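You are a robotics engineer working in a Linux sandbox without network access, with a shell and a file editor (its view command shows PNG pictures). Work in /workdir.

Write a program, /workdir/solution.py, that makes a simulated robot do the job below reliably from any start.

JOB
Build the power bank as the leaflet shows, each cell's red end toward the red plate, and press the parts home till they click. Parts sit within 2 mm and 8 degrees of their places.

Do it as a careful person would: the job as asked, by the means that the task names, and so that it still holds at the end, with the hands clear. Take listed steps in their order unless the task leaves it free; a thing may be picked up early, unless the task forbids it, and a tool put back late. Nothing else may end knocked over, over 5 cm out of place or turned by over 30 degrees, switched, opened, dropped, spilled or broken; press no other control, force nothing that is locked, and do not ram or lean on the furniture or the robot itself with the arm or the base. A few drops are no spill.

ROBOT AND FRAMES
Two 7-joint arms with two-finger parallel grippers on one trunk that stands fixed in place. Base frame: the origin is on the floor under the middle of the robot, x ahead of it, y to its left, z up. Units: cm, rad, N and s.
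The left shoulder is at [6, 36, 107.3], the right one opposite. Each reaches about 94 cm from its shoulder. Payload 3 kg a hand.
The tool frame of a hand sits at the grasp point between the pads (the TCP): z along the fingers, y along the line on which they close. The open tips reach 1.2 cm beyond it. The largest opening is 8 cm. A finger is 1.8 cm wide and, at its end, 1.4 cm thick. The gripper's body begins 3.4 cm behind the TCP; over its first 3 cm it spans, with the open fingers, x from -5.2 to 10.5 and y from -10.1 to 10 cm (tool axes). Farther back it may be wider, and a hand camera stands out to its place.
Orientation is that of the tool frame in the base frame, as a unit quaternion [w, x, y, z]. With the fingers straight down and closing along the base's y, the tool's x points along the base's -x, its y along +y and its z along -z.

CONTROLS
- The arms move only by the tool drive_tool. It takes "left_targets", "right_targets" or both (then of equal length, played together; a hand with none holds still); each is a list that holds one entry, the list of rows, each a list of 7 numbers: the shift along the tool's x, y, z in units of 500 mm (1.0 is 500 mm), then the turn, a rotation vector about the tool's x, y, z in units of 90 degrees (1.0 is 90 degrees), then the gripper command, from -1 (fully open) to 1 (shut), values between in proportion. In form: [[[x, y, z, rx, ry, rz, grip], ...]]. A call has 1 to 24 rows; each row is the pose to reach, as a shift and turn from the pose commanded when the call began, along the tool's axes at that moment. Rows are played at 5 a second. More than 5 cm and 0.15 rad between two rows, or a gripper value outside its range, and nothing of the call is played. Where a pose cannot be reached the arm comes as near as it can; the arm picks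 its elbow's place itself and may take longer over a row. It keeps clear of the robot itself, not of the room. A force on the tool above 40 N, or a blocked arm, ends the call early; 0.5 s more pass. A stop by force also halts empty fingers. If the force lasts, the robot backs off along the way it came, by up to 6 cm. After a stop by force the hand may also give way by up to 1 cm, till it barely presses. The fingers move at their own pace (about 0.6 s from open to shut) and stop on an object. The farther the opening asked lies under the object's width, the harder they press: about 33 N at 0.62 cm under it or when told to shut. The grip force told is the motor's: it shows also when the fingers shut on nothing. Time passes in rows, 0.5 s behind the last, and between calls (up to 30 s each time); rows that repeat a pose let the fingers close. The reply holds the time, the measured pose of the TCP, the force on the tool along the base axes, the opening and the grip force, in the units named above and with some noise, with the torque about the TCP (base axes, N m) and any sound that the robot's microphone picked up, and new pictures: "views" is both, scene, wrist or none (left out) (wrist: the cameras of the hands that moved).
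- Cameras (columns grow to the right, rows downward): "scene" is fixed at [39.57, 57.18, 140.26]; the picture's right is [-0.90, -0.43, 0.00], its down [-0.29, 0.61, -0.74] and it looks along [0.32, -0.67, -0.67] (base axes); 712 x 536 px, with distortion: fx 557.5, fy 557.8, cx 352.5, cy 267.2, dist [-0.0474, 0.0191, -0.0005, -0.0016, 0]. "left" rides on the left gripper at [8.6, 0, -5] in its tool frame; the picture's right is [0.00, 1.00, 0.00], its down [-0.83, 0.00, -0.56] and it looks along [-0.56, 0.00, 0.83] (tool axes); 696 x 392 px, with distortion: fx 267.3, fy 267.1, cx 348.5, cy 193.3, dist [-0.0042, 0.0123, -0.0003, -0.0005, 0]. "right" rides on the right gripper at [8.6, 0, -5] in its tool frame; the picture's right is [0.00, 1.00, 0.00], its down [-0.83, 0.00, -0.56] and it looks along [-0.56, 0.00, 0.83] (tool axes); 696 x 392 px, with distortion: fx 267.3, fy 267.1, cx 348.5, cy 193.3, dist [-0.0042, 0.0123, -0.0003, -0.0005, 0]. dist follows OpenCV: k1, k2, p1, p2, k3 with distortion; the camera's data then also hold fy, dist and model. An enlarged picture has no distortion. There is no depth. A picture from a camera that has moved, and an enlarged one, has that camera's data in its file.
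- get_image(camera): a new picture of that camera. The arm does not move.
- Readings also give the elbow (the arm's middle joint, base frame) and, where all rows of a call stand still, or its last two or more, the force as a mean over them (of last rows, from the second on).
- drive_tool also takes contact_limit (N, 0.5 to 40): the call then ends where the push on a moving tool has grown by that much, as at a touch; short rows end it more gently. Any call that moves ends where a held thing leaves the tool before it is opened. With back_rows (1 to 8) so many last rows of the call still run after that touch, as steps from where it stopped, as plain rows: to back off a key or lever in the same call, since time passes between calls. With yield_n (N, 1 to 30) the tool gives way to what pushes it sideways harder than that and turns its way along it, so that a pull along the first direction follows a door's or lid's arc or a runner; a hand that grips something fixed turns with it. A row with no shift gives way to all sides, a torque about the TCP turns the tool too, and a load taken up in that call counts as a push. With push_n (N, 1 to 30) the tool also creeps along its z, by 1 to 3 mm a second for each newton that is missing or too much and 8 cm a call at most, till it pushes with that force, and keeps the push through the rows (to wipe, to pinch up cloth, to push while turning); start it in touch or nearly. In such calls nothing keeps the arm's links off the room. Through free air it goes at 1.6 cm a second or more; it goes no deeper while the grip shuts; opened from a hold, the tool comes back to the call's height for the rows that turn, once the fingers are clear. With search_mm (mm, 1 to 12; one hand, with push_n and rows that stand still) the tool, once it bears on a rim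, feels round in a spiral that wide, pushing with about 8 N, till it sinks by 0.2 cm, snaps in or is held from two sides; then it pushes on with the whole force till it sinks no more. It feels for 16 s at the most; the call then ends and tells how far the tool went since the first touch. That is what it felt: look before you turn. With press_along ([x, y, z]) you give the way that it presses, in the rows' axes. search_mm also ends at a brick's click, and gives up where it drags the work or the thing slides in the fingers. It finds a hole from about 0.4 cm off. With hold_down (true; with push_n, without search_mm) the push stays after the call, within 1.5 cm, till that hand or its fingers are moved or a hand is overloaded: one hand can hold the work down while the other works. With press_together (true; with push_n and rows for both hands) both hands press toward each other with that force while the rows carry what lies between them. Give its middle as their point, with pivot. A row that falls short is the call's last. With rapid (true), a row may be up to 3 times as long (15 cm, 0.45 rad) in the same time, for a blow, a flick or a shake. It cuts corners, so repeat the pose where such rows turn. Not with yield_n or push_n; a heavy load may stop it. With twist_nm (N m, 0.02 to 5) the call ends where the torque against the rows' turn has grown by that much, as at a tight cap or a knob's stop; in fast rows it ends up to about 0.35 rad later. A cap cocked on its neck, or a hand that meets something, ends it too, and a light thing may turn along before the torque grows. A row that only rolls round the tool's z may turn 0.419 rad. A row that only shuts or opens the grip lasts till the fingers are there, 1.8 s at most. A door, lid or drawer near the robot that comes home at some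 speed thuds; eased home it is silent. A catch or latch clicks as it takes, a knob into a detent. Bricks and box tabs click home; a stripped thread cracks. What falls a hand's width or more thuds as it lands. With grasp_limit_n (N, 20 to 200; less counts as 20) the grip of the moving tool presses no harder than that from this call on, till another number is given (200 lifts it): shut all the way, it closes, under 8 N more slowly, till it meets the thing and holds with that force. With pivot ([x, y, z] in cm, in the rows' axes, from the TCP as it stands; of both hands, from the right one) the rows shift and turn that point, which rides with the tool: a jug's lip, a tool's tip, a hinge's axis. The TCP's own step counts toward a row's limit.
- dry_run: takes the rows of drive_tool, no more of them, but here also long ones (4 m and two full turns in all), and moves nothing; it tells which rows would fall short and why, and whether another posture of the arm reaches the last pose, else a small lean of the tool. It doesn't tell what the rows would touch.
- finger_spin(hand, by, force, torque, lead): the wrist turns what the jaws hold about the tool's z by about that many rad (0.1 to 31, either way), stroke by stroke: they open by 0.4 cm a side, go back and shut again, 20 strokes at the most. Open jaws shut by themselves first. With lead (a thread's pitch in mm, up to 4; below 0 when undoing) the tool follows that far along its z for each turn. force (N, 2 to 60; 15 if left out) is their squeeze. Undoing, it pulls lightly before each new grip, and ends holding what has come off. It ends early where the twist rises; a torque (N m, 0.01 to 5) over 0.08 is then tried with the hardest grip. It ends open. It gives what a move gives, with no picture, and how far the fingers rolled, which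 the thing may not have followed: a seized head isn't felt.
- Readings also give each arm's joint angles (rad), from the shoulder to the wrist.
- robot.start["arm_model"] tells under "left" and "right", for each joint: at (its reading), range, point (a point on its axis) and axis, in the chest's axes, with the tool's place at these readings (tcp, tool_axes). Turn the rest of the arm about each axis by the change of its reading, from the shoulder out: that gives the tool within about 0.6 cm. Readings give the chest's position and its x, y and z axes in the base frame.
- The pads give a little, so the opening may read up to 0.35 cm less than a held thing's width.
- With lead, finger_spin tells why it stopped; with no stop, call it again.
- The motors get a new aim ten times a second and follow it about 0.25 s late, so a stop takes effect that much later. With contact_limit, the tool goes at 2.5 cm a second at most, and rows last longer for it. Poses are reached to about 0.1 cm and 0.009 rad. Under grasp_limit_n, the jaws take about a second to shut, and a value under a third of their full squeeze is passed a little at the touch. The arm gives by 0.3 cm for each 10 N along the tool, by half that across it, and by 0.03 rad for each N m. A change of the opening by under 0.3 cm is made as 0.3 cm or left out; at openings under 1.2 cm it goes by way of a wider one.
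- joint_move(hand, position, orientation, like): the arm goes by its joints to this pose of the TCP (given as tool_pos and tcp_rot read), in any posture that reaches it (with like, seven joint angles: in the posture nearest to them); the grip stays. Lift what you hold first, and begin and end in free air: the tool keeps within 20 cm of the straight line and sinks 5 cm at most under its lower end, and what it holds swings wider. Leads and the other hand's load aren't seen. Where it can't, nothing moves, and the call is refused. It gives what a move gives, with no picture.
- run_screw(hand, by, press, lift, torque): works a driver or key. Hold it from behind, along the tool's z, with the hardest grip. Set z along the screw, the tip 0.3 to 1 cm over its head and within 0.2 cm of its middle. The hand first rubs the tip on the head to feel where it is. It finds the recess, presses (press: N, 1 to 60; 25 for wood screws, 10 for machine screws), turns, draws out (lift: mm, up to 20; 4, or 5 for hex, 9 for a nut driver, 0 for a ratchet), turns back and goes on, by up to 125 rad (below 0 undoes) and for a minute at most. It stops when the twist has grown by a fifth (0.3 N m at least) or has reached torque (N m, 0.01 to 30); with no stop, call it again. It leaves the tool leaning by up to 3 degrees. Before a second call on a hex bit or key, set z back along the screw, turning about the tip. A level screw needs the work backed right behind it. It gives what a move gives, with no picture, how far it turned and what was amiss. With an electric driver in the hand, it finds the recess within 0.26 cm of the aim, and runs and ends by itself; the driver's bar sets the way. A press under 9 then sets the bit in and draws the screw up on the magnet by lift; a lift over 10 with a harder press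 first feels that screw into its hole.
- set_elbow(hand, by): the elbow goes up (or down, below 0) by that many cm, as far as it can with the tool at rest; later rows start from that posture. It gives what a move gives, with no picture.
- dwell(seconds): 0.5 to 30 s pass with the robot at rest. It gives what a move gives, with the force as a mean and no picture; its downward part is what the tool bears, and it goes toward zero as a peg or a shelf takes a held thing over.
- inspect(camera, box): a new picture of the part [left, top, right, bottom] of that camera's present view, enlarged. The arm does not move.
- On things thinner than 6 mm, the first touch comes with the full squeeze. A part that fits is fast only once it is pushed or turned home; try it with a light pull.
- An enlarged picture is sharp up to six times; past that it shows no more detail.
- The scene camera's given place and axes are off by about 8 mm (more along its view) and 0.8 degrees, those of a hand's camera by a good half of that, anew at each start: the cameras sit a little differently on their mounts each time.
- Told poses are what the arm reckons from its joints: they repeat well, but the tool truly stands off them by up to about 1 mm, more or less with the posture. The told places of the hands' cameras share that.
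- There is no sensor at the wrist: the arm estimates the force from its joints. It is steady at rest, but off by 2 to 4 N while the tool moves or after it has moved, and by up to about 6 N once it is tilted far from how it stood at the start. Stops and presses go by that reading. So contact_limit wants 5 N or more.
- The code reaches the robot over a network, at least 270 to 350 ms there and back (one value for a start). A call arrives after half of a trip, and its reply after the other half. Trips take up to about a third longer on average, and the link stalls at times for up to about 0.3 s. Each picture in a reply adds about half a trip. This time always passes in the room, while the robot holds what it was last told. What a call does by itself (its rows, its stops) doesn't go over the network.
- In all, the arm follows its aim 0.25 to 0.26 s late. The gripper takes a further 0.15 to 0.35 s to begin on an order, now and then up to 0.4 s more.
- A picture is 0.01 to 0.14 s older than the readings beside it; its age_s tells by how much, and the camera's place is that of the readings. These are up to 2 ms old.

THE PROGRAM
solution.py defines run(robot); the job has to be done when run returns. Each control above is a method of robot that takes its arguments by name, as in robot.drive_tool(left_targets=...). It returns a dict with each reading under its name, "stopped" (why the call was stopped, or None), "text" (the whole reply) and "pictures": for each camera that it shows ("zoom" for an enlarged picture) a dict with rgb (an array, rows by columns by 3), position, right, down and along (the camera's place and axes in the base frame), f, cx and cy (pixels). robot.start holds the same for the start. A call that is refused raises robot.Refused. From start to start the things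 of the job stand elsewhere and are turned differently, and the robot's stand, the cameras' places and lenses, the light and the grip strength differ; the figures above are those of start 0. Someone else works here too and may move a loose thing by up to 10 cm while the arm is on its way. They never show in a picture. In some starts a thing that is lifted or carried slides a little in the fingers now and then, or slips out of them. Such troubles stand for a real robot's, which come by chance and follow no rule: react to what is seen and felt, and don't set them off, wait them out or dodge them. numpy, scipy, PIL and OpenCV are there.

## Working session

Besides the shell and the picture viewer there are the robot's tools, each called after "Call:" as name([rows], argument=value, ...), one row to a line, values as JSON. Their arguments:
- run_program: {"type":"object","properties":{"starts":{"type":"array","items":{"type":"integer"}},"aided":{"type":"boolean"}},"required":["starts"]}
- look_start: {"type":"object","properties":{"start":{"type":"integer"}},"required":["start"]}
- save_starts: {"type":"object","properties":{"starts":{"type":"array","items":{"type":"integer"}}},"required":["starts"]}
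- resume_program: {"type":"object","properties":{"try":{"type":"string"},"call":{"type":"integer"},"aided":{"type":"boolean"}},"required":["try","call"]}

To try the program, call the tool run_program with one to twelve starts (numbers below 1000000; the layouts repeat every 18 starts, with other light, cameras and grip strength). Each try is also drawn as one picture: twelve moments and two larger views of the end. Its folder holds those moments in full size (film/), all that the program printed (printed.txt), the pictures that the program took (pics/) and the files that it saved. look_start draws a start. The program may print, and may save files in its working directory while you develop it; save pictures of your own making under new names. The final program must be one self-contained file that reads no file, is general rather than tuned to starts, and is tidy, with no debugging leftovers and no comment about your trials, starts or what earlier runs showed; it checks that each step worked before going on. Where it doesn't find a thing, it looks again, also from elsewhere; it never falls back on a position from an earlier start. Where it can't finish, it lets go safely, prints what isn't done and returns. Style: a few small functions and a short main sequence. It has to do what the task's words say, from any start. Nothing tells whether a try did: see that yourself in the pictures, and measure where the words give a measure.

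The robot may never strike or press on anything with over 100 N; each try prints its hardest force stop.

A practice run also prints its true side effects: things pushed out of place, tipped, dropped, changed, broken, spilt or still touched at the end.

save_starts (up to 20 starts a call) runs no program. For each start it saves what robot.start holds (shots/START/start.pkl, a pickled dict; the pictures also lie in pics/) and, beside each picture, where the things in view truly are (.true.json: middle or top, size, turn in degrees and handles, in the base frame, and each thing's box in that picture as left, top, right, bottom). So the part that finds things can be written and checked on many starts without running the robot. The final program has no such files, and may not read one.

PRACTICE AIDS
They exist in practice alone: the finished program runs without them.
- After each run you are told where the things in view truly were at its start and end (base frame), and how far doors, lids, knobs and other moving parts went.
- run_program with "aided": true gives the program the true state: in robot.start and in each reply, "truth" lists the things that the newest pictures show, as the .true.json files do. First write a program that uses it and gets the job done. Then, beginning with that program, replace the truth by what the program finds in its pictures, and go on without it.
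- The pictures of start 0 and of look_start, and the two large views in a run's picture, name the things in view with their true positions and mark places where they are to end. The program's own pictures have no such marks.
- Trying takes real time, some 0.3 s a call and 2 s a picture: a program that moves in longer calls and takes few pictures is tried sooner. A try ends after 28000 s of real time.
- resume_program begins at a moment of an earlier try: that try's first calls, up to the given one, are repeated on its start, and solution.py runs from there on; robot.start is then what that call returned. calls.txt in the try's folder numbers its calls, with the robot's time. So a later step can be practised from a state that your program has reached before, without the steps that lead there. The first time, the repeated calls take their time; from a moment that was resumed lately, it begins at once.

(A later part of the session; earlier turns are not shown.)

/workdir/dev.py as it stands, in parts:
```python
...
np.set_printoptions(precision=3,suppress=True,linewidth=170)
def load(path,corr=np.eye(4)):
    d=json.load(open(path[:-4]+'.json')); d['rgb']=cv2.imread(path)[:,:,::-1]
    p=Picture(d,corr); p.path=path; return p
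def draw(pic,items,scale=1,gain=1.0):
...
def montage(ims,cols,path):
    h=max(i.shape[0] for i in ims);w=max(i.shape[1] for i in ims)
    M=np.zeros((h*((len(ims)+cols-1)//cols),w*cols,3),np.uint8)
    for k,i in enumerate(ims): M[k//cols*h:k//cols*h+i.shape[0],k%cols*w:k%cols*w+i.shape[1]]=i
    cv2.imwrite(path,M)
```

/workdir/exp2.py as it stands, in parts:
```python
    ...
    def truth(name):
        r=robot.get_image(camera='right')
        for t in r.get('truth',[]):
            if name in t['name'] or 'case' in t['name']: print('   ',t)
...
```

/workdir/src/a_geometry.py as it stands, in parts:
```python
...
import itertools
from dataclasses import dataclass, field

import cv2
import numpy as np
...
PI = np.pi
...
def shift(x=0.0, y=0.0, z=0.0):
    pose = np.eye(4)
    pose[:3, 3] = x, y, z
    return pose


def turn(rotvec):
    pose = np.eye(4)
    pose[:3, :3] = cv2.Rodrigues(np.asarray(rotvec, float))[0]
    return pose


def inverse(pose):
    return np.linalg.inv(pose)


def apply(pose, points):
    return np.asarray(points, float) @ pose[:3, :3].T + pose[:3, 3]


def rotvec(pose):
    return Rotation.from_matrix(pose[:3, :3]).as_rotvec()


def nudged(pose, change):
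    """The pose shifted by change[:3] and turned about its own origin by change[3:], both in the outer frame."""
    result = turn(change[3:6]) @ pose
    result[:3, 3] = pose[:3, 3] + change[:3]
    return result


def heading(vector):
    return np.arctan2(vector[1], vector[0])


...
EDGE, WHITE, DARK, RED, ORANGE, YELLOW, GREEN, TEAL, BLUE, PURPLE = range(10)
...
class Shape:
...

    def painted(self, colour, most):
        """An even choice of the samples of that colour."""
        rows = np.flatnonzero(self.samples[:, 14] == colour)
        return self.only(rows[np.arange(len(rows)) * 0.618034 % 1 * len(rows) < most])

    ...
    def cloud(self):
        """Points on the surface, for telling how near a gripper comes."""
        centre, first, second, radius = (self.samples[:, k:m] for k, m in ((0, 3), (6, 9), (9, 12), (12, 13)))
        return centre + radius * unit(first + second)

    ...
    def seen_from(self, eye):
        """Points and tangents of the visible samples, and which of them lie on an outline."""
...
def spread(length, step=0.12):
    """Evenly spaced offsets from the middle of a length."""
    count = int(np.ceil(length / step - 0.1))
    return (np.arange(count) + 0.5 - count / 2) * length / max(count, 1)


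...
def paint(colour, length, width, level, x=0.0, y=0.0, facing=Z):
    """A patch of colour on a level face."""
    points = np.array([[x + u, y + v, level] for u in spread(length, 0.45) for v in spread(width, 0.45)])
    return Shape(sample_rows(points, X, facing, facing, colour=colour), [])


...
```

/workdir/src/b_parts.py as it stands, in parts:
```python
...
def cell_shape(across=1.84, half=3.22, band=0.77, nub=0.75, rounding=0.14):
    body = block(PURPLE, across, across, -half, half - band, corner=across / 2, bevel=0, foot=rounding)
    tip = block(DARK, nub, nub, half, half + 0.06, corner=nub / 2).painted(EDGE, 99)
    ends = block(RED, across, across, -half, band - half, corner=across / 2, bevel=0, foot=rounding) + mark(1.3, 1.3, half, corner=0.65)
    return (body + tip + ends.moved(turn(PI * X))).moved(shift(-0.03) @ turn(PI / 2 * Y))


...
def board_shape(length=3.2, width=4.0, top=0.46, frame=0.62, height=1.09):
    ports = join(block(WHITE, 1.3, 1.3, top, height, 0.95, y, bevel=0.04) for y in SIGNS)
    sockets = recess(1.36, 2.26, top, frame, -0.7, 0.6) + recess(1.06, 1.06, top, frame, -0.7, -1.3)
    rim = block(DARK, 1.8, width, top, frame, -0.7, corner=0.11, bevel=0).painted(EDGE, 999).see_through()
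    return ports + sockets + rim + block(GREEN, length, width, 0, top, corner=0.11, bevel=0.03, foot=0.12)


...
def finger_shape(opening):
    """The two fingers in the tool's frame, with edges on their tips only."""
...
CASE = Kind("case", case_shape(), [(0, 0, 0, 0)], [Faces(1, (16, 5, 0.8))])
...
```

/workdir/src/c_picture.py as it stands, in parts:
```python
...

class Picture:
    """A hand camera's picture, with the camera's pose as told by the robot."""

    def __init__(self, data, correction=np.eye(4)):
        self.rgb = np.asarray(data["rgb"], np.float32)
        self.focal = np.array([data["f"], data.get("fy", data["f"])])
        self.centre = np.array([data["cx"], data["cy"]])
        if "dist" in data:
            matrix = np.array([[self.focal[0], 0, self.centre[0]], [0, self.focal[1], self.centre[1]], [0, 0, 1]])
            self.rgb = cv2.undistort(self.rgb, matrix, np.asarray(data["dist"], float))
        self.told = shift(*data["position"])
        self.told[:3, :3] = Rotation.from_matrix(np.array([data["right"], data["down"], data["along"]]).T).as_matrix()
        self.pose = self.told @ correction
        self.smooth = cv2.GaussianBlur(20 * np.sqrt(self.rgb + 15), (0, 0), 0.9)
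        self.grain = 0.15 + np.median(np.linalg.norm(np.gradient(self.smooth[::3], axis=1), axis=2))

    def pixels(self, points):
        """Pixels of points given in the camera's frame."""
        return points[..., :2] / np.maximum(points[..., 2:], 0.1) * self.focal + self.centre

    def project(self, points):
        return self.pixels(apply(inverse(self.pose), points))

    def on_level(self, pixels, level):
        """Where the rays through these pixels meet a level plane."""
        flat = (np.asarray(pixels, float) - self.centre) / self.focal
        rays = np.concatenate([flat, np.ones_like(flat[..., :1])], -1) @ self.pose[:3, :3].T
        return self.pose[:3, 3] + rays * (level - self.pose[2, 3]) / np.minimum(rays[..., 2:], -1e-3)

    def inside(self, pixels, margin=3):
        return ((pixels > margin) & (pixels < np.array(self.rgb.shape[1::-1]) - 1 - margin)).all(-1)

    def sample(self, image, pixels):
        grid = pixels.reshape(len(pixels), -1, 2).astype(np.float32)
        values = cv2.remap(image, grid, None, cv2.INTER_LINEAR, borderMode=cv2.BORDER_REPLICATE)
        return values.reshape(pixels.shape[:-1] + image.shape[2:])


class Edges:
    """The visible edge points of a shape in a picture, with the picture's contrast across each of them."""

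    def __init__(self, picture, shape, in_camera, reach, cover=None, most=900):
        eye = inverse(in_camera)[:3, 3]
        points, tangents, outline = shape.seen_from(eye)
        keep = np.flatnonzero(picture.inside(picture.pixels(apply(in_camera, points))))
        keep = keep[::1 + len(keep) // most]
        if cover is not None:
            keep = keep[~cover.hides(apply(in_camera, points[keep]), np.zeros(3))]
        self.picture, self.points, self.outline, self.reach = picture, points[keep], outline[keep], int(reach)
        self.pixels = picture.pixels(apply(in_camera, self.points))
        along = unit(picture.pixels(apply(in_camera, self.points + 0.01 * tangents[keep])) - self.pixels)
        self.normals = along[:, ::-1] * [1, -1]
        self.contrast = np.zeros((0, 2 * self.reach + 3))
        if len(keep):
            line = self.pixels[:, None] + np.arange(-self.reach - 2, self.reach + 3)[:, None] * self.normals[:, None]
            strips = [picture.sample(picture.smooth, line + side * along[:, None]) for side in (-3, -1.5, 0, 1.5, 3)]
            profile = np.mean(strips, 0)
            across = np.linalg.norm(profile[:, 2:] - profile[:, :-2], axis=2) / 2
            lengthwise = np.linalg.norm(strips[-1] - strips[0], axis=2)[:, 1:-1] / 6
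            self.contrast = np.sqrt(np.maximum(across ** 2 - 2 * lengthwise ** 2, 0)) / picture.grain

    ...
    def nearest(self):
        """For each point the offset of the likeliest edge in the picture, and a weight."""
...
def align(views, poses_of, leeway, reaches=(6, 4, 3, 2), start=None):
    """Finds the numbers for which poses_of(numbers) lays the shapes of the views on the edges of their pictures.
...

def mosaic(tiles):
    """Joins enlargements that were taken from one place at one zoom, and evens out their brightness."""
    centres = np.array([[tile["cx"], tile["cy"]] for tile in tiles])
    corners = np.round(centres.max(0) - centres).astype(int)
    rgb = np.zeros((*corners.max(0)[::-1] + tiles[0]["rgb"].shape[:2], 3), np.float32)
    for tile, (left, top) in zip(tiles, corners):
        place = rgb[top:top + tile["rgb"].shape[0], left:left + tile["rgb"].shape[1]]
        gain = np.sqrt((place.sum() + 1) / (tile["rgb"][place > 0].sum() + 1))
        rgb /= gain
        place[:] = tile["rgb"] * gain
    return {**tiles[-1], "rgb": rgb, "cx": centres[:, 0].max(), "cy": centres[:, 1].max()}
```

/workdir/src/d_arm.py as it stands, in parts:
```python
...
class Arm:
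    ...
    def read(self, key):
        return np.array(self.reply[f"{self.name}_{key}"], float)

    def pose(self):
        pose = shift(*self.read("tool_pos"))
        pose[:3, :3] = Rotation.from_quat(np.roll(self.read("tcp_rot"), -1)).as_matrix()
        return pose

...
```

View /workdir/pics/p1.png

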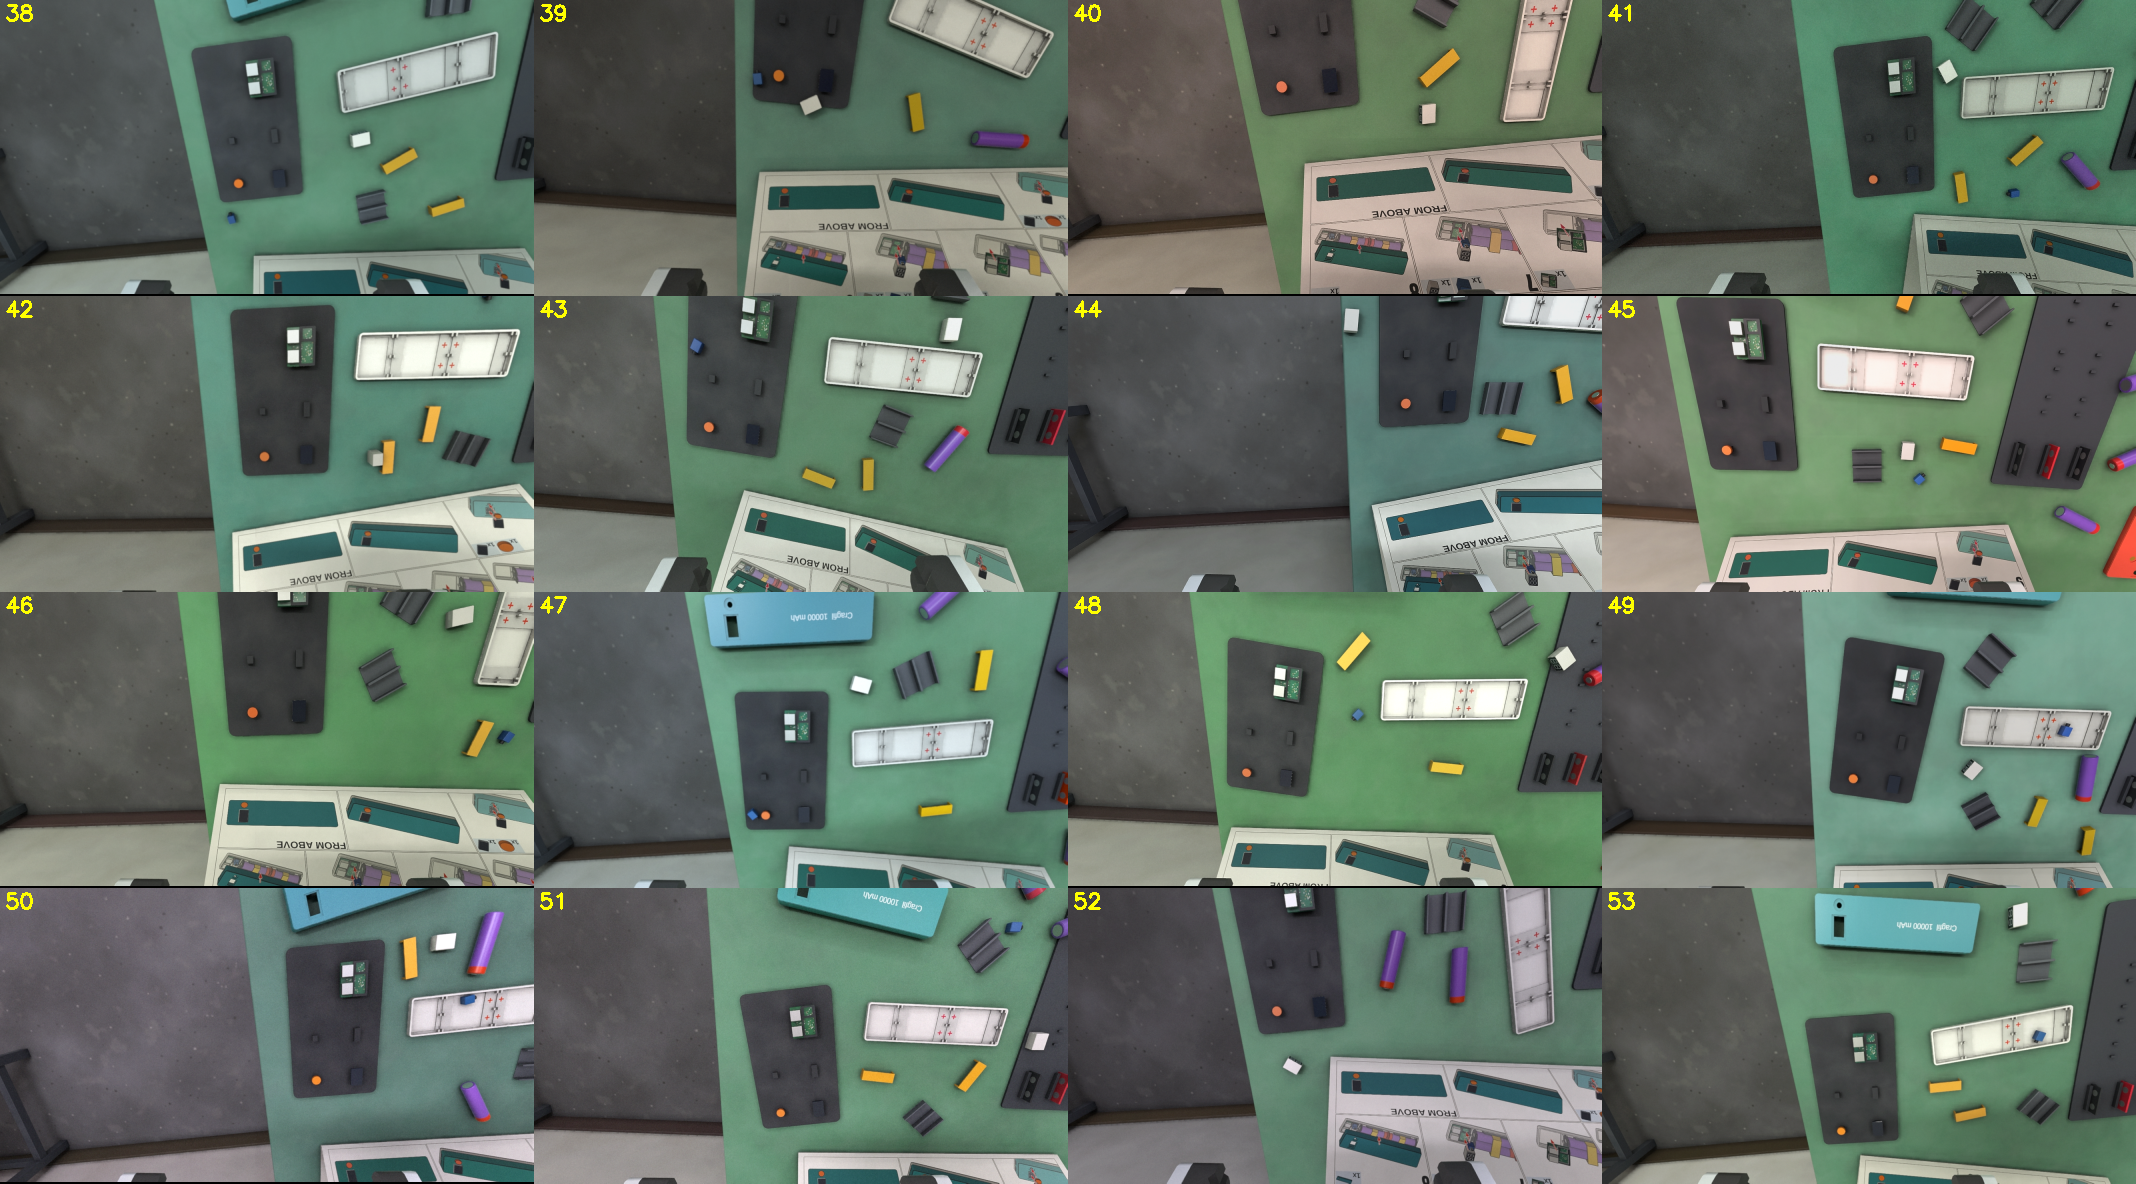

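```bash
cd /workdir && python3 - <<'EOF'
s=open('src/c_picture.py').read()
tail=s[s.index('class Edges:'):]
tail=tail.replace('''        points, tangents, outline = shape.seen_from(eye)
''','''        points, tangents, outline = shape.painted(EDGE).seen_from(eye)
''')
mos=tail[tail.index('def mosaic'):]; tail=tail[:tail.index('def mosaic')]
open('src/c_picture.py','w').write('''

# ---------------------------------------------------------------- pictures and matching

# Hue (degrees, from and to), saturation and brightness of each colour.
COLOURS = {WHITE: (0, 360, 0, 0.22, 90, 999), DARK: (0, 360, 0, 0.45, 0, 125), RED: (330, 18, 0.3, 1, 35, 999),
           ORANGE: (5, 34, 0.4, 1, 50, 999), YELLOW: (28, 66, 0.45, 1, 40, 999), GREEN: (95, 185, 0.15, 1, 20, 999),
           TEAL: (165, 205, 0.3, 1, 30, 999), BLUE: (205, 240, 0.42, 1, 30, 999), PURPLE: (242, 295, 0.22, 1, 30, 999)}
WAYS = np.arange(8) * PI / 8


'''+mos+'''

class Picture:
    """A hand camera's picture; correction is the camera's offset from its told pose, white its colour cast."""

    def __init__(self, data, correction=np.eye(4), white=1.0):
        self.rgb = np.asarray(data["rgb"] / white, np.float32)
        self.focal, self.centre = data["f"], np.array([data["cx"], data["cy"]])
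        self.told = shift(*data["position"])
        self.told[:3, :3] = Rotation.from_matrix(np.array([data["right"], data["down"], data["along"]]).T).as_matrix()
        self.pose = self.told @ correction
        self.smooth = cv2.GaussianBlur(20 * np.sqrt(self.rgb + 15), (0, 0), 0.9)
        self.grain = 0.15 + np.median(np.linalg.norm(np.gradient(self.smooth[::3], axis=1), axis=2))

    @cached_property
    def colours(self):
        hue, saturation, value = cv2.split(cv2.cvtColor(cv2.GaussianBlur(self.rgb, (0, 0), 0.9), cv2.COLOR_RGB2HSV))
        return {colour: (((hue - h0) % 360 <= (h1 - h0 - 0.01) % 360) & (s0 <= saturation) & (saturation <= s1)
                         & (v0 <= value) & (value <= v1)).astype(np.uint8) for colour, (h0, h1, s0, s1, v0, v1) in COLOURS.items()}

    @cached_property
    def ridges(self):
        """For eight directions, how clear an edge lies across them (0 to 100)."""
        down, right = np.gradient(self.smooth / self.grain, axis=(0, 1))
        xx, xy, yy = (np.einsum("ijk,ijk->ij", a, b) for a, b in ((right, right), (right, down), (down, down)))
        across = (1.5 * np.cos(2 * way) * (xx - yy) + 3 * np.sin(2 * way) * xy - (xx + yy) / 2 for way in WAYS)
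        return [(100 * clarity(np.sqrt(np.maximum(each, 0)))).astype(np.uint8) for each in across]

    def pixels(self, points):
        """Pixels of points given in the camera's frame."""
        return points[..., :2] / np.maximum(points[..., 2:], 0.1) * self.focal + self.centre

    def project(self, points):
        return self.pixels((points - self.pose[:3, 3]) @ self.pose[:3, :3])

    def scale(self, point):
        """Pixels to the cm at that point."""
        return self.focal / max((point - self.pose[:3, 3]) @ self.pose[:3, 2], 3)

    def on_level(self, pixels, level):
        """Where the rays through these pixels meet a level plane."""
        flat = (np.asarray(pixels, float) - self.centre) / self.focal
        rays = np.concatenate([flat, np.ones_like(flat[..., :1])], -1) @ self.pose[:3, :3].T
        return self.pose[:3, 3] + rays * (level - self.pose[2, 3]) / np.minimum(rays[..., 2:], -1e-3)

    def inside(self, pixels, margin=3):
        return ((pixels > margin) & (pixels < np.array(self.rgb.shape[1::-1]) - 1 - margin)).all(-1)

    def sample(self, image, pixels, border=cv2.BORDER_REPLICATE):
        grid = pixels.reshape(len(pixels), -1, 2).astype(np.float32)
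        return cv2.remap(image, grid, None, cv2.INTER_LINEAR, borderMode=border).reshape(pixels.shape[:-1] + image.shape[2:])


def clarity(contrast):
    """0 for a contrast within the picture's grain, up to 1 for a plain edge."""
    return np.clip(1 - 1.8 / np.maximum(contrast, 0.1), 0, 0.8) / 0.8


'''+tail+'''def stencil(picture, parts, pose, level):
    """Where on the level the shape's visible samples appear, in which layer each is looked up, and its weight."""
    eye, rows = apply(inverse(pose), picture.pose[:3, 3]), []
    for colour, part in parts.items():
        points, tangents, _ = part.seen_from(eye)
        pixels = picture.project(apply(pose, points))
        way = np.round(heading((picture.project(apply(pose, points + 0.01 * tangents)) - pixels).T) * 8 / PI + 4) % 8
        layer = way if colour == EDGE else 0 * way + 7 + colour
        rows.append(np.c_[picture.on_level(pixels, level)[:, :2], layer, np.full(len(way), max(len(way), 1) ** -0.5)])
    edges, spots = rows[0], np.vstack(rows[1:])
    edges[:, 3] *= 0.6 / edges[:, 3].sum(initial=1e-9)
    spots[:, 3] *= 0.4 / spots[:, 3].sum(initial=1e-9)
    return np.vstack([edges, spots])


def scan(picture, shape, turns, centre, span, step):
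    """Lays the shape, in each of these turns, on every place of a square; gives the best places as (score, pose)."""
    parts = {colour: shape.painted(colour, 140 if colour == EDGE else 50) for colour in [EDGE] + shape.colours()}
    half, rim = round(span / step), round(1.7 * np.linalg.norm(shape.cloud(), axis=1).max() / step) + 2
    level = centre[2] + turns[0][2, 3]
    ticks = np.arange(-half - rim, half + rim + 1) * step
    grid = picture.project(np.stack(np.meshgrid(centre[0] + ticks, centre[1] + ticks, level, indexing="ij"), -1)[:, :, 0])
    colours = [100 * picture.sample(picture.colours[colour], grid, cv2.BORDER_CONSTANT) for colour in COLOURS]
    widened = picture.widened(round(step * picture.scale(centre)))
    layers = np.array([picture.sample(each, grid, cv2.BORDER_CONSTANT) for each in widened] + colours, np.float32)
    windows = np.lib.stride_tricks.sliding_window_view(layers / 100, (2 * half + 1,) * 2, axis=(1, 2))
    scores = []
    for each in turns:
        rows = stencil(picture, parts, shift(*centre) @ each, level)
        x, y = np.clip(np.round((rows[:, :2] - centre[:2]) / step).astype(int) + rim, 0, 2 * rim).T
        scores.append(np.tensordot(rows[:, 3].astype(np.float32), windows[rows[:, 2].astype(int), x, y], 1))
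    found = [(score.max(), shift(*centre + np.r_[np.subtract(divmod(score.argmax(), len(score)), half) * step, 0]) @ each)
             for score, each in zip(scores, turns)]
    return sorted(found, key=lambda pair: -pair[0])
''')
s=open('src/c_picture.py').read()
s=s.replace('''    def pixels(self, points):''','''    def widened(self, radius):
        """The ridges, each spread by about that many pixels."""
        if radius not in self.spread:
            self.spread[radius] = [cv2.blur(cv2.dilate(each, np.ones((2 * radius + 1,) * 2)), (2 * radius + 1,) * 2) for each in self.ridges]
        return self.spread[radius]

    def pixels(self, points):''',1).replace('''axis=1), axis=2))

    @cached''','''axis=1), axis=2))
        self.spread = {}

    @cached''',1)
open('src/c_picture.py','w').write(s)
s=open('src/a_geometry.py').read()
s=s.replace('from dataclasses import dataclass, field\n','from dataclasses import dataclass, field\nfrom functools import cached_property\n').replace('def painted(self, colour, most):','def painted(self, colour, most=np.inf):')
open('src/a_geometry.py','w').write(s)
s=open('src/b_parts.py').read().replace('painted(EDGE, 999)','painted(EDGE)').replace('painted(EDGE, 99)','painted(EDGE)')
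open('src/b_parts.py','w').write(s)
s=open('dev.py').read().replace("def load(path,corr=np.eye(4)):","def load(path,corr=np.eye(4),white=1.):").replace("p=Picture(d,corr); p.path=path;","p=Picture(d,corr,white); p.path=path; p.tool=np.array(d.get('tool',0)); p.gap=d.get('gap');").replace('[a-c]_','[a-z]_')
s="import os\nos.environ['OMP_NUM_THREADS']='1';os.environ['OPENBLAS_NUM_THREADS']='1'\n"+s
open('dev.py','w').write(s)
EOF
cat > t_cal.py <<'EOF'
from dev import *
import time,pickle
R=sorted(glob.glob('runs/01[12]_start*')); out={}; ims=[]
for r in R:
    tr=json.load(open(r+'/truth.json')); c=[t for t in tr if 'case' in t['name']][0]
    for a in('left','right'):
        t0=time.time()
        f=load(f'{r}/{a}_f.png'); F=finger_shape(f.gap)
        rot=f.tool.copy(); rot[:3,3]=0
        sc,T=scan(f,F,[shift(z=z)@rot for z in spread(3,.2)[[7,*range(15)]]],f.tool[:3,3],1.6,.08)[0]
        d=align([(f,F,None)],lambda x:[inverse(f.pose)@nudged(T,x)],[1]*3+[.01]*3,(24,16,10,6,4,3))
        corr=inverse(f.told)@f.tool@inverse(nudged(T,d))@f.told
        P=[load(f'{r}/{a}_c{k}.png',corr) for k in(0,1)]
        Cs=[]
        for p in P:
            s2,C=scan(p,CASE.shape,[turn(Z*(np.radians(c['yaw'])+k)) for k in spread(.3,.04)],np.array(c['centre']),3,.2)[0]
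            d=align([(p,CASE.shape,None)],lambda x:[inverse(p.pose)@nudged(C,x)],[1]*3+[.01,.01,.1],(14,10,6,4,3,2)); Cs.append(nudged(C,d))
        views=[(f,F,None)]+[(p,CASE.shape,None) for p in P]
        x0=np.r_[corr[:3,3],rotvec(corr)]
        def poses(x): return [inverse(p.told@nudged(np.eye(4),x))@T for p,T in zip([f]+P,[f.tool,shift(*x[12:])@nudged(C,x[6:]),nudged(C,x[6:])])]
        x=align(views,poses,[1]*3+[.01]*3+[1,1,1,.002,.002,.1]+[.03]*3,(8,6,4,3,2,2),np.r_[x0,d,Cs[0][:3,3]-Cs[1][:3,3]])
        C=nudged(C,x[6:])
        sup=[np.mean((abs(o)<1)*(w>0)) for (p,s,_),T in zip(views,poses(x)) for o,w in [Edges(p,s,T,2).nearest()]]
        P[1].pose=P[1].told@nudged(np.eye(4),x)
        px=P[1].sample(P[1].rgb,P[1].project(apply(C,paint(1,17,4,-.1).samples[:,:3]))); w=np.median(px/px.mean(1,keepdims=True),0)
        print(r[-2:],a[0],f'{sc:.2f} {s2:.2f}',x[:6],x[12:].round(2),'err',(C[:3,3]-c['centre']).round(2),np.round(sup,2),w.round(2),f'{time.time()-t0:.1f}s')
        out[r,a]=nudged(np.eye(4),x),w,C
        if len(ims)<6: ims+=[draw(p,[(s,T)]) for (p,s,_),T in zip(views,poses(x))]
pickle.dump(out,open('cal.pkl','wb')); montage(ims,3,'pics/p1.png')
EOF
python3 t_cal.py
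```

```text
38 l 0.89 0.98 [-0.414  0.496  0.438  0.004  0.004  0.   ] [-0. -0.  0.] err [-0.11 -0.05 -0.06] [0.63 0.45 0.42] [1.01 1.03 0.96] 0.4s
38 r 0.96 0.96 [-0.087 -0.318 -0.571 -0.001 -0.001  0.004] [-0.  0. -0.] err [-0.09 -0.06  0.05] [0.63 0.4  0.39] [0.97 1.03 1.  ] 0.5s
39 l 0.91 0.97 [-0.365 -0.512 -0.229 -0.001  0.003  0.001] [-0. -0.  0.] err [-0.05 -0.06  0.03] [0.66 0.22 0.24] [1.02 1.02 0.96] 0.4s
39 r 0.94 0.97 [-0.184  0.276  0.051 -0.004 -0.002 -0.003] [-0.01 -0.   -0.  ] err [-0.02 -0.04  0.03] [0.56 0.44 0.38] [1.03 1.03 0.94] 0.4s
40 l 0.95 0.99 [ 0.304  0.073 -0.673  0.     0.005  0.003] [-0. -0. -0.] err [ 0.02 -0.03  0.07] [0.57 0.35 0.35] [1.06 1.   0.94] 0.4s
40 r 0.95 0.98 [-0.1   -0.266  0.768 -0.007  0.004 -0.008] [ 0. -0. -0.] err [ 0.01 -0.03  0.07] [0.73 0.31 0.32] [1.1  0.99 0.91] 0.4s
41 l 0.88 0.97 [ 0.614  0.014 -0.503 -0.005  0.01  -0.005] [-0.   -0.01 -0.  ] err [-0.01  0.07 -0.  ] [0.65 0.31 0.28] [1.   1.05 0.95] 0.4s
41 r 0.96 0.96 [-0.003 -0.094 -0.184 -0.011  0.003 -0.004] [-0.01 -0.01 -0.01] err [ 0.01 -0.01 -0.07] [0.68 0.26 0.26] [1.   1.05 0.95] 0.4s
42 l 0.93 0.97 [-0.217  0.082  0.493  0.008  0.005  0.004] [ 0. -0.  0.] err [-0.07 -0.02  0.08] [0.66 0.25 0.23] [1.02 1.03 0.96] 0.4s
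42 r 0.86 0.98 [-0.111 -0.373  0.891 -0.008 -0.003  0.003] [-0.01 -0.   -0.  ] err [-0.14 -0.04 -0.03] [0.59 0.28 0.27] [1.01 1.03 0.96] 0.4s
43 l 0.93 0.99 [-0.305 -0.47   0.245  0.002  0.009 -0.   ] [-0.   -0.01 -0.  ] err [-0.03  0.06  0.06] [0.69 0.4  0.36] [1.   1.03 0.97] 0.4s
43 r 0.93 0.96 [-0.273  0.364 -0.348 -0.009  0.003  0.006] [-0.    0.   -0.01] err [-0.05 -0.03  0.01] [0.67 0.28 0.29] [1.   1.03 0.97] 0.4s
44 l 0.96 0.97 [-0.064  0.274  0.156 -0.004 -0.002 -0.012] [-0.   -0.01 -0.01] err [-0.05  0.    0.01] [0.64 0.44 0.43] [1.   1.01 0.99] 0.4s
44 r 0.95 0.96 [-0.063 -0.206 -0.405 -0.     0.005 -0.001] [-0.   -0.01  0.  ] err [ 0.06 -0.    0.03] [0.68 0.51 0.48] [0.99 1.01 1.  ] 0.4s
45 l 0.95 1.00 [-0.032  0.01  -0.053  0.015  0.006 -0.002] [-0.   -0.01  0.  ] err [-0.06 -0.03  0.05] [0.63 0.37 0.29] [1.08 0.98 0.93] 0.4s
45 r 0.87 0.98 [ 0.469 -0.274  0.316 -0.002 -0.003  0.001] [-0.    0.   -0.01] err [-0.02  0.06  0.06] [0.68 0.27 0.25] [1.08 0.98 0.94] 0.4s
46 l 0.94 0.99 [-0.221 -0.02   0.279 -0.001 -0.002  0.004] [-0.  0. -0.] err [-0.02 -0.03 -0.01] [0.61 0.48 0.45] [1.04 1.04 0.92] 0.4s
46 r 0.75 0.98 [-0.538 -0.019  0.903  0.003 -0.002  0.003] [-0. -0. -0.] err [-0.03 -0.04  0.  ] [0.63 0.51 0.45] [1.03 1.03 0.94] 0.4s
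47 l 0.92 0.99 [-0.104 -0.449  0.143 -0.006 -0.006 -0.003] [-0. -0. -0.] err [-0.2  -0.02  0.22] [0.43 0.3  0.26] [0.97 1.01 1.02] 0.4s
47 r 0.92 0.99 [ 0.289 -0.415 -0.029 -0.001  0.008 -0.002] [-0.   -0.01 -0.  ] err [-0.08 -0.04  0.08] [0.63 0.25 0.24] [0.96 1.01 1.02] 0.4s
48 l 0.97 0.98 [-0.004 -0.167  0.108  0.006  0.003 -0.007] [ 0.   -0.01  0.  ] err [-0.02  0.06 -0.04] [0.67 0.28 0.25] [1.04 1.02 0.94] 0.4s
48 r 0.96 0.98 [ 0.117 -0.514 -0.421 -0.001 -0.002  0.   ] [-0.    0.   -0.01] err [-0.05  0.04 -0.01] [0.67 0.42 0.43] [1.02 1.03 0.95] 0.4s
49 l 0.89 1.00 [ 0.11  -0.062  0.963 -0.001  0.001 -0.005] [-0.   -0.01 -0.  ] err [-0.01  0.09 -0.07] [0.69 0.24 0.25] [1.06 1.   0.94] 0.4s
49 r 0.83 0.97 [ 0.567 -0.526  0.461 -0.004 -0.005  0.006] [-0.01  0.   -0.01] err [-0.01  0.   -0.02] [0.69 0.42 0.42] [1.02 1.01 0.97] 0.4s
50 l 0.80 1.00 [-0.513 -0.314  0.724  0.008 -0.001 -0.006] [ 0. -0.  0.] err [-0.05  0.06 -0.02] [0.72 0.26 0.24] [1.03 0.99 0.98] 0.4s
50 r 0.94 0.97 [ 0.01  -0.361 -0.52   0.013  0.007  0.003] [0. 0. 0.] err [-0.03  0.05  0.03] [0.66 0.24 0.23] [1.02 0.98 1.  ] 0.4s
51 l 0.97 1.00 [-0.058  0.055 -0.073  0.011 -0.003 -0.   ] [ 0.01 -0.   -0.  ] err [-0.15 -0.01 -0.08] [0.67 0.41 0.34] [1.   0.99 1.01] 0.4s
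51 r 0.84 0.97 [ 0.634 -0.253  0.335  0.009 -0.001  0.008] [-0.  0.  0.] err [-0.02 -0.06 -0.04] [0.66 0.28 0.27] [1.02 0.99 0.99] 0.4s
52 l 0.96 0.95 [-0.062 -0.276  0.287 -0.002  0.     0.   ] [-0. -0. -0.] err [-0.06  0.03 -0.04] [0.66 0.33 0.31] [1.   0.98 1.02] 0.4s
52 r 0.94 0.96 [ 0.356 -0.012 -0.096 -0.004 -0.002  0.005] [-0.01  0.   -0.  ] err [-0.03  0.01 -0.01] [0.67 0.45 0.44] [1.01 0.98 1.01] 0.4s
53 l 0.89 0.99 [-0.418  0.172  0.443 -0.005  0.004 -0.004] [-0.01 -0.   -0.  ] err [-0.01 -0.03 -0.03] [0.64 0.33 0.31] [1.01 1.03 0.97] 0.4s
53 r 0.82 1.00 [ 0.924 -0.603 -0.628 -0.001 -0.005 -0.006] [-0.  0. -0.] err [-0.04 -0.05  0.  ] [0.62 0.35 0.35] [1.02 1.03 0.95] 0.4s
54 l 0.82 0.98 [ 0.025 -0.074  1.217  0.007 -0.002 -0.001] [ 0.   -0.01 -0.  ] err [-0.02  0.06  0.03] [0.7  0.39 0.38] [1.02 1.02 0.96] 0.4s
54 r 0.92 0.98 [-0.037 -0.486  0.737  0.004  0.009 -0.007] [ 0.   -0.01  0.  ] err [-0.06  0.05  0.01] [0.72 0.34 0.31] [1.02 1.04 0.94] 0.4s
55 l 0.96 0.99 [-0.176 -0.477 -0.227  0.001  0.006  0.003] [-0. -0. -0.] err [-0.04  0.03  0.04] [0.66 0.42 0.35] [1.08 1.02 0.91] 0.4s
55 r 0.89 0.98 [-0.482  0.026  0.155  0.003  0.005  0.001] [-0. -0.  0.] err [-0.04 -0.04  0.04] [0.66 0.46 0.41] [1.03 1.04 0.93] 0.4s
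```

View /workdir/pics/p1.png

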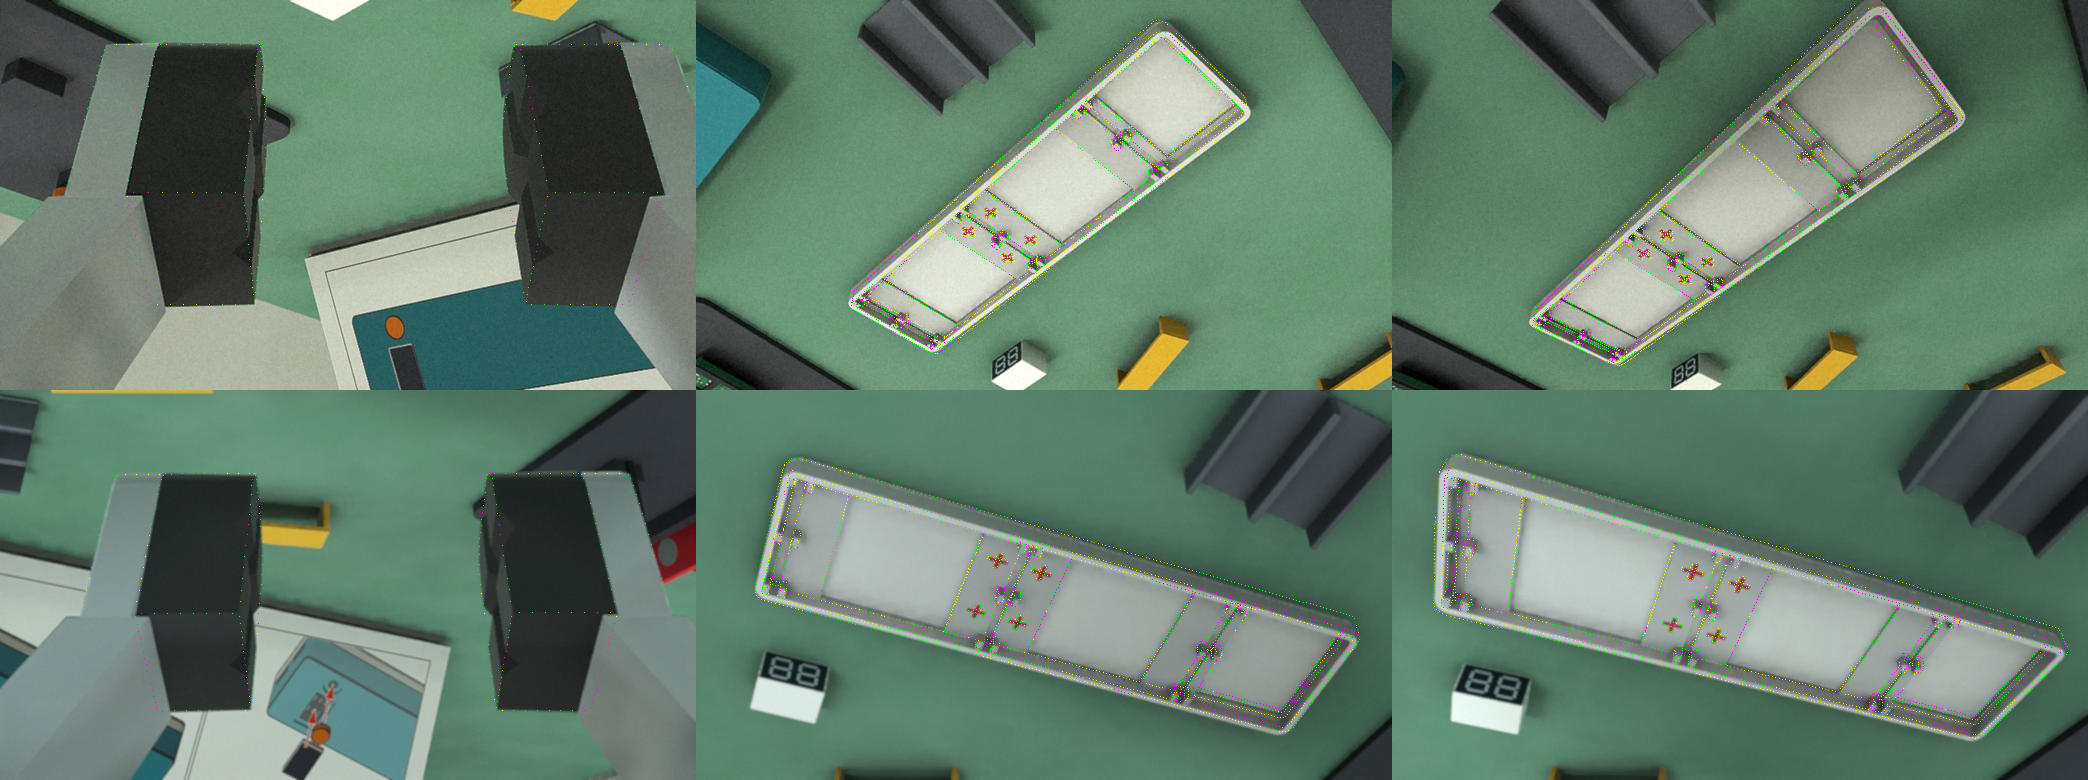

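```bash
cd /workdir && cat > t_g.py <<'EOF'
from dev import *
import pickle
cal=pickle.load(open('cal.pkl','rb'))
for g in (.5,1,1.6,2.2):
    S=[];B=[]
    for (r,a),(corr,w,C) in list(cal.items()):
        p=load(f'{r}/{a}_c1.png',corr)
        p.smooth=cv2.GaussianBlur((p.rgb/128)**g*128/g,(0,0),.9)
        d=align([(p,CASE.shape,None)],lambda x:[inverse(p.pose)@nudged(C,x)],[1]*3+[.01,.01,.1],(4,3,2,2))
        e=Edges(p,CASE.shape,inverse(p.pose)@nudged(C,d),3); o,w=e.nearest()
        sg=np.sign((p.sample(p.smooth,e.pixels+e.normals*(o[:,None]+1))-p.sample(p.smooth,e.pixels+e.normals*(o[:,None]-1))).sum(1))
        S.append(np.mean((abs(o)<1)*(w>0))); B.append(np.mean((o*sg)[w>.5]))
    print(g,np.percentile(S,[0,25,50,75,100]),np.percentile(B,[0,25,50,75,100]))
ims=[]
for r,a in (('runs/011_start38','left'),('runs/012_start47','left')):
    f=load(f'{r}/{a}_f.png',cal[r,a][0]); ims.append(draw(f,[(finger_shape(f.gap),inverse(f.pose)@f.tool)],2,1.8))
montage(ims,1,'pics/p1.png')
EOF
python3 t_g.py
```

```text
0.5 [0.712 0.802 0.819 0.829 0.867] [-0.034  0.052  0.097  0.132  0.277]
1 [0.703 0.796 0.822 0.828 0.866] [0.013 0.09  0.125 0.167 0.344]
1.6 [0.692 0.797 0.818 0.829 0.862] [0.073 0.129 0.159 0.192 0.396]
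2.2 [0.683 0.796 0.811 0.824 0.862] [0.113 0.155 0.19  0.224 0.453]
```

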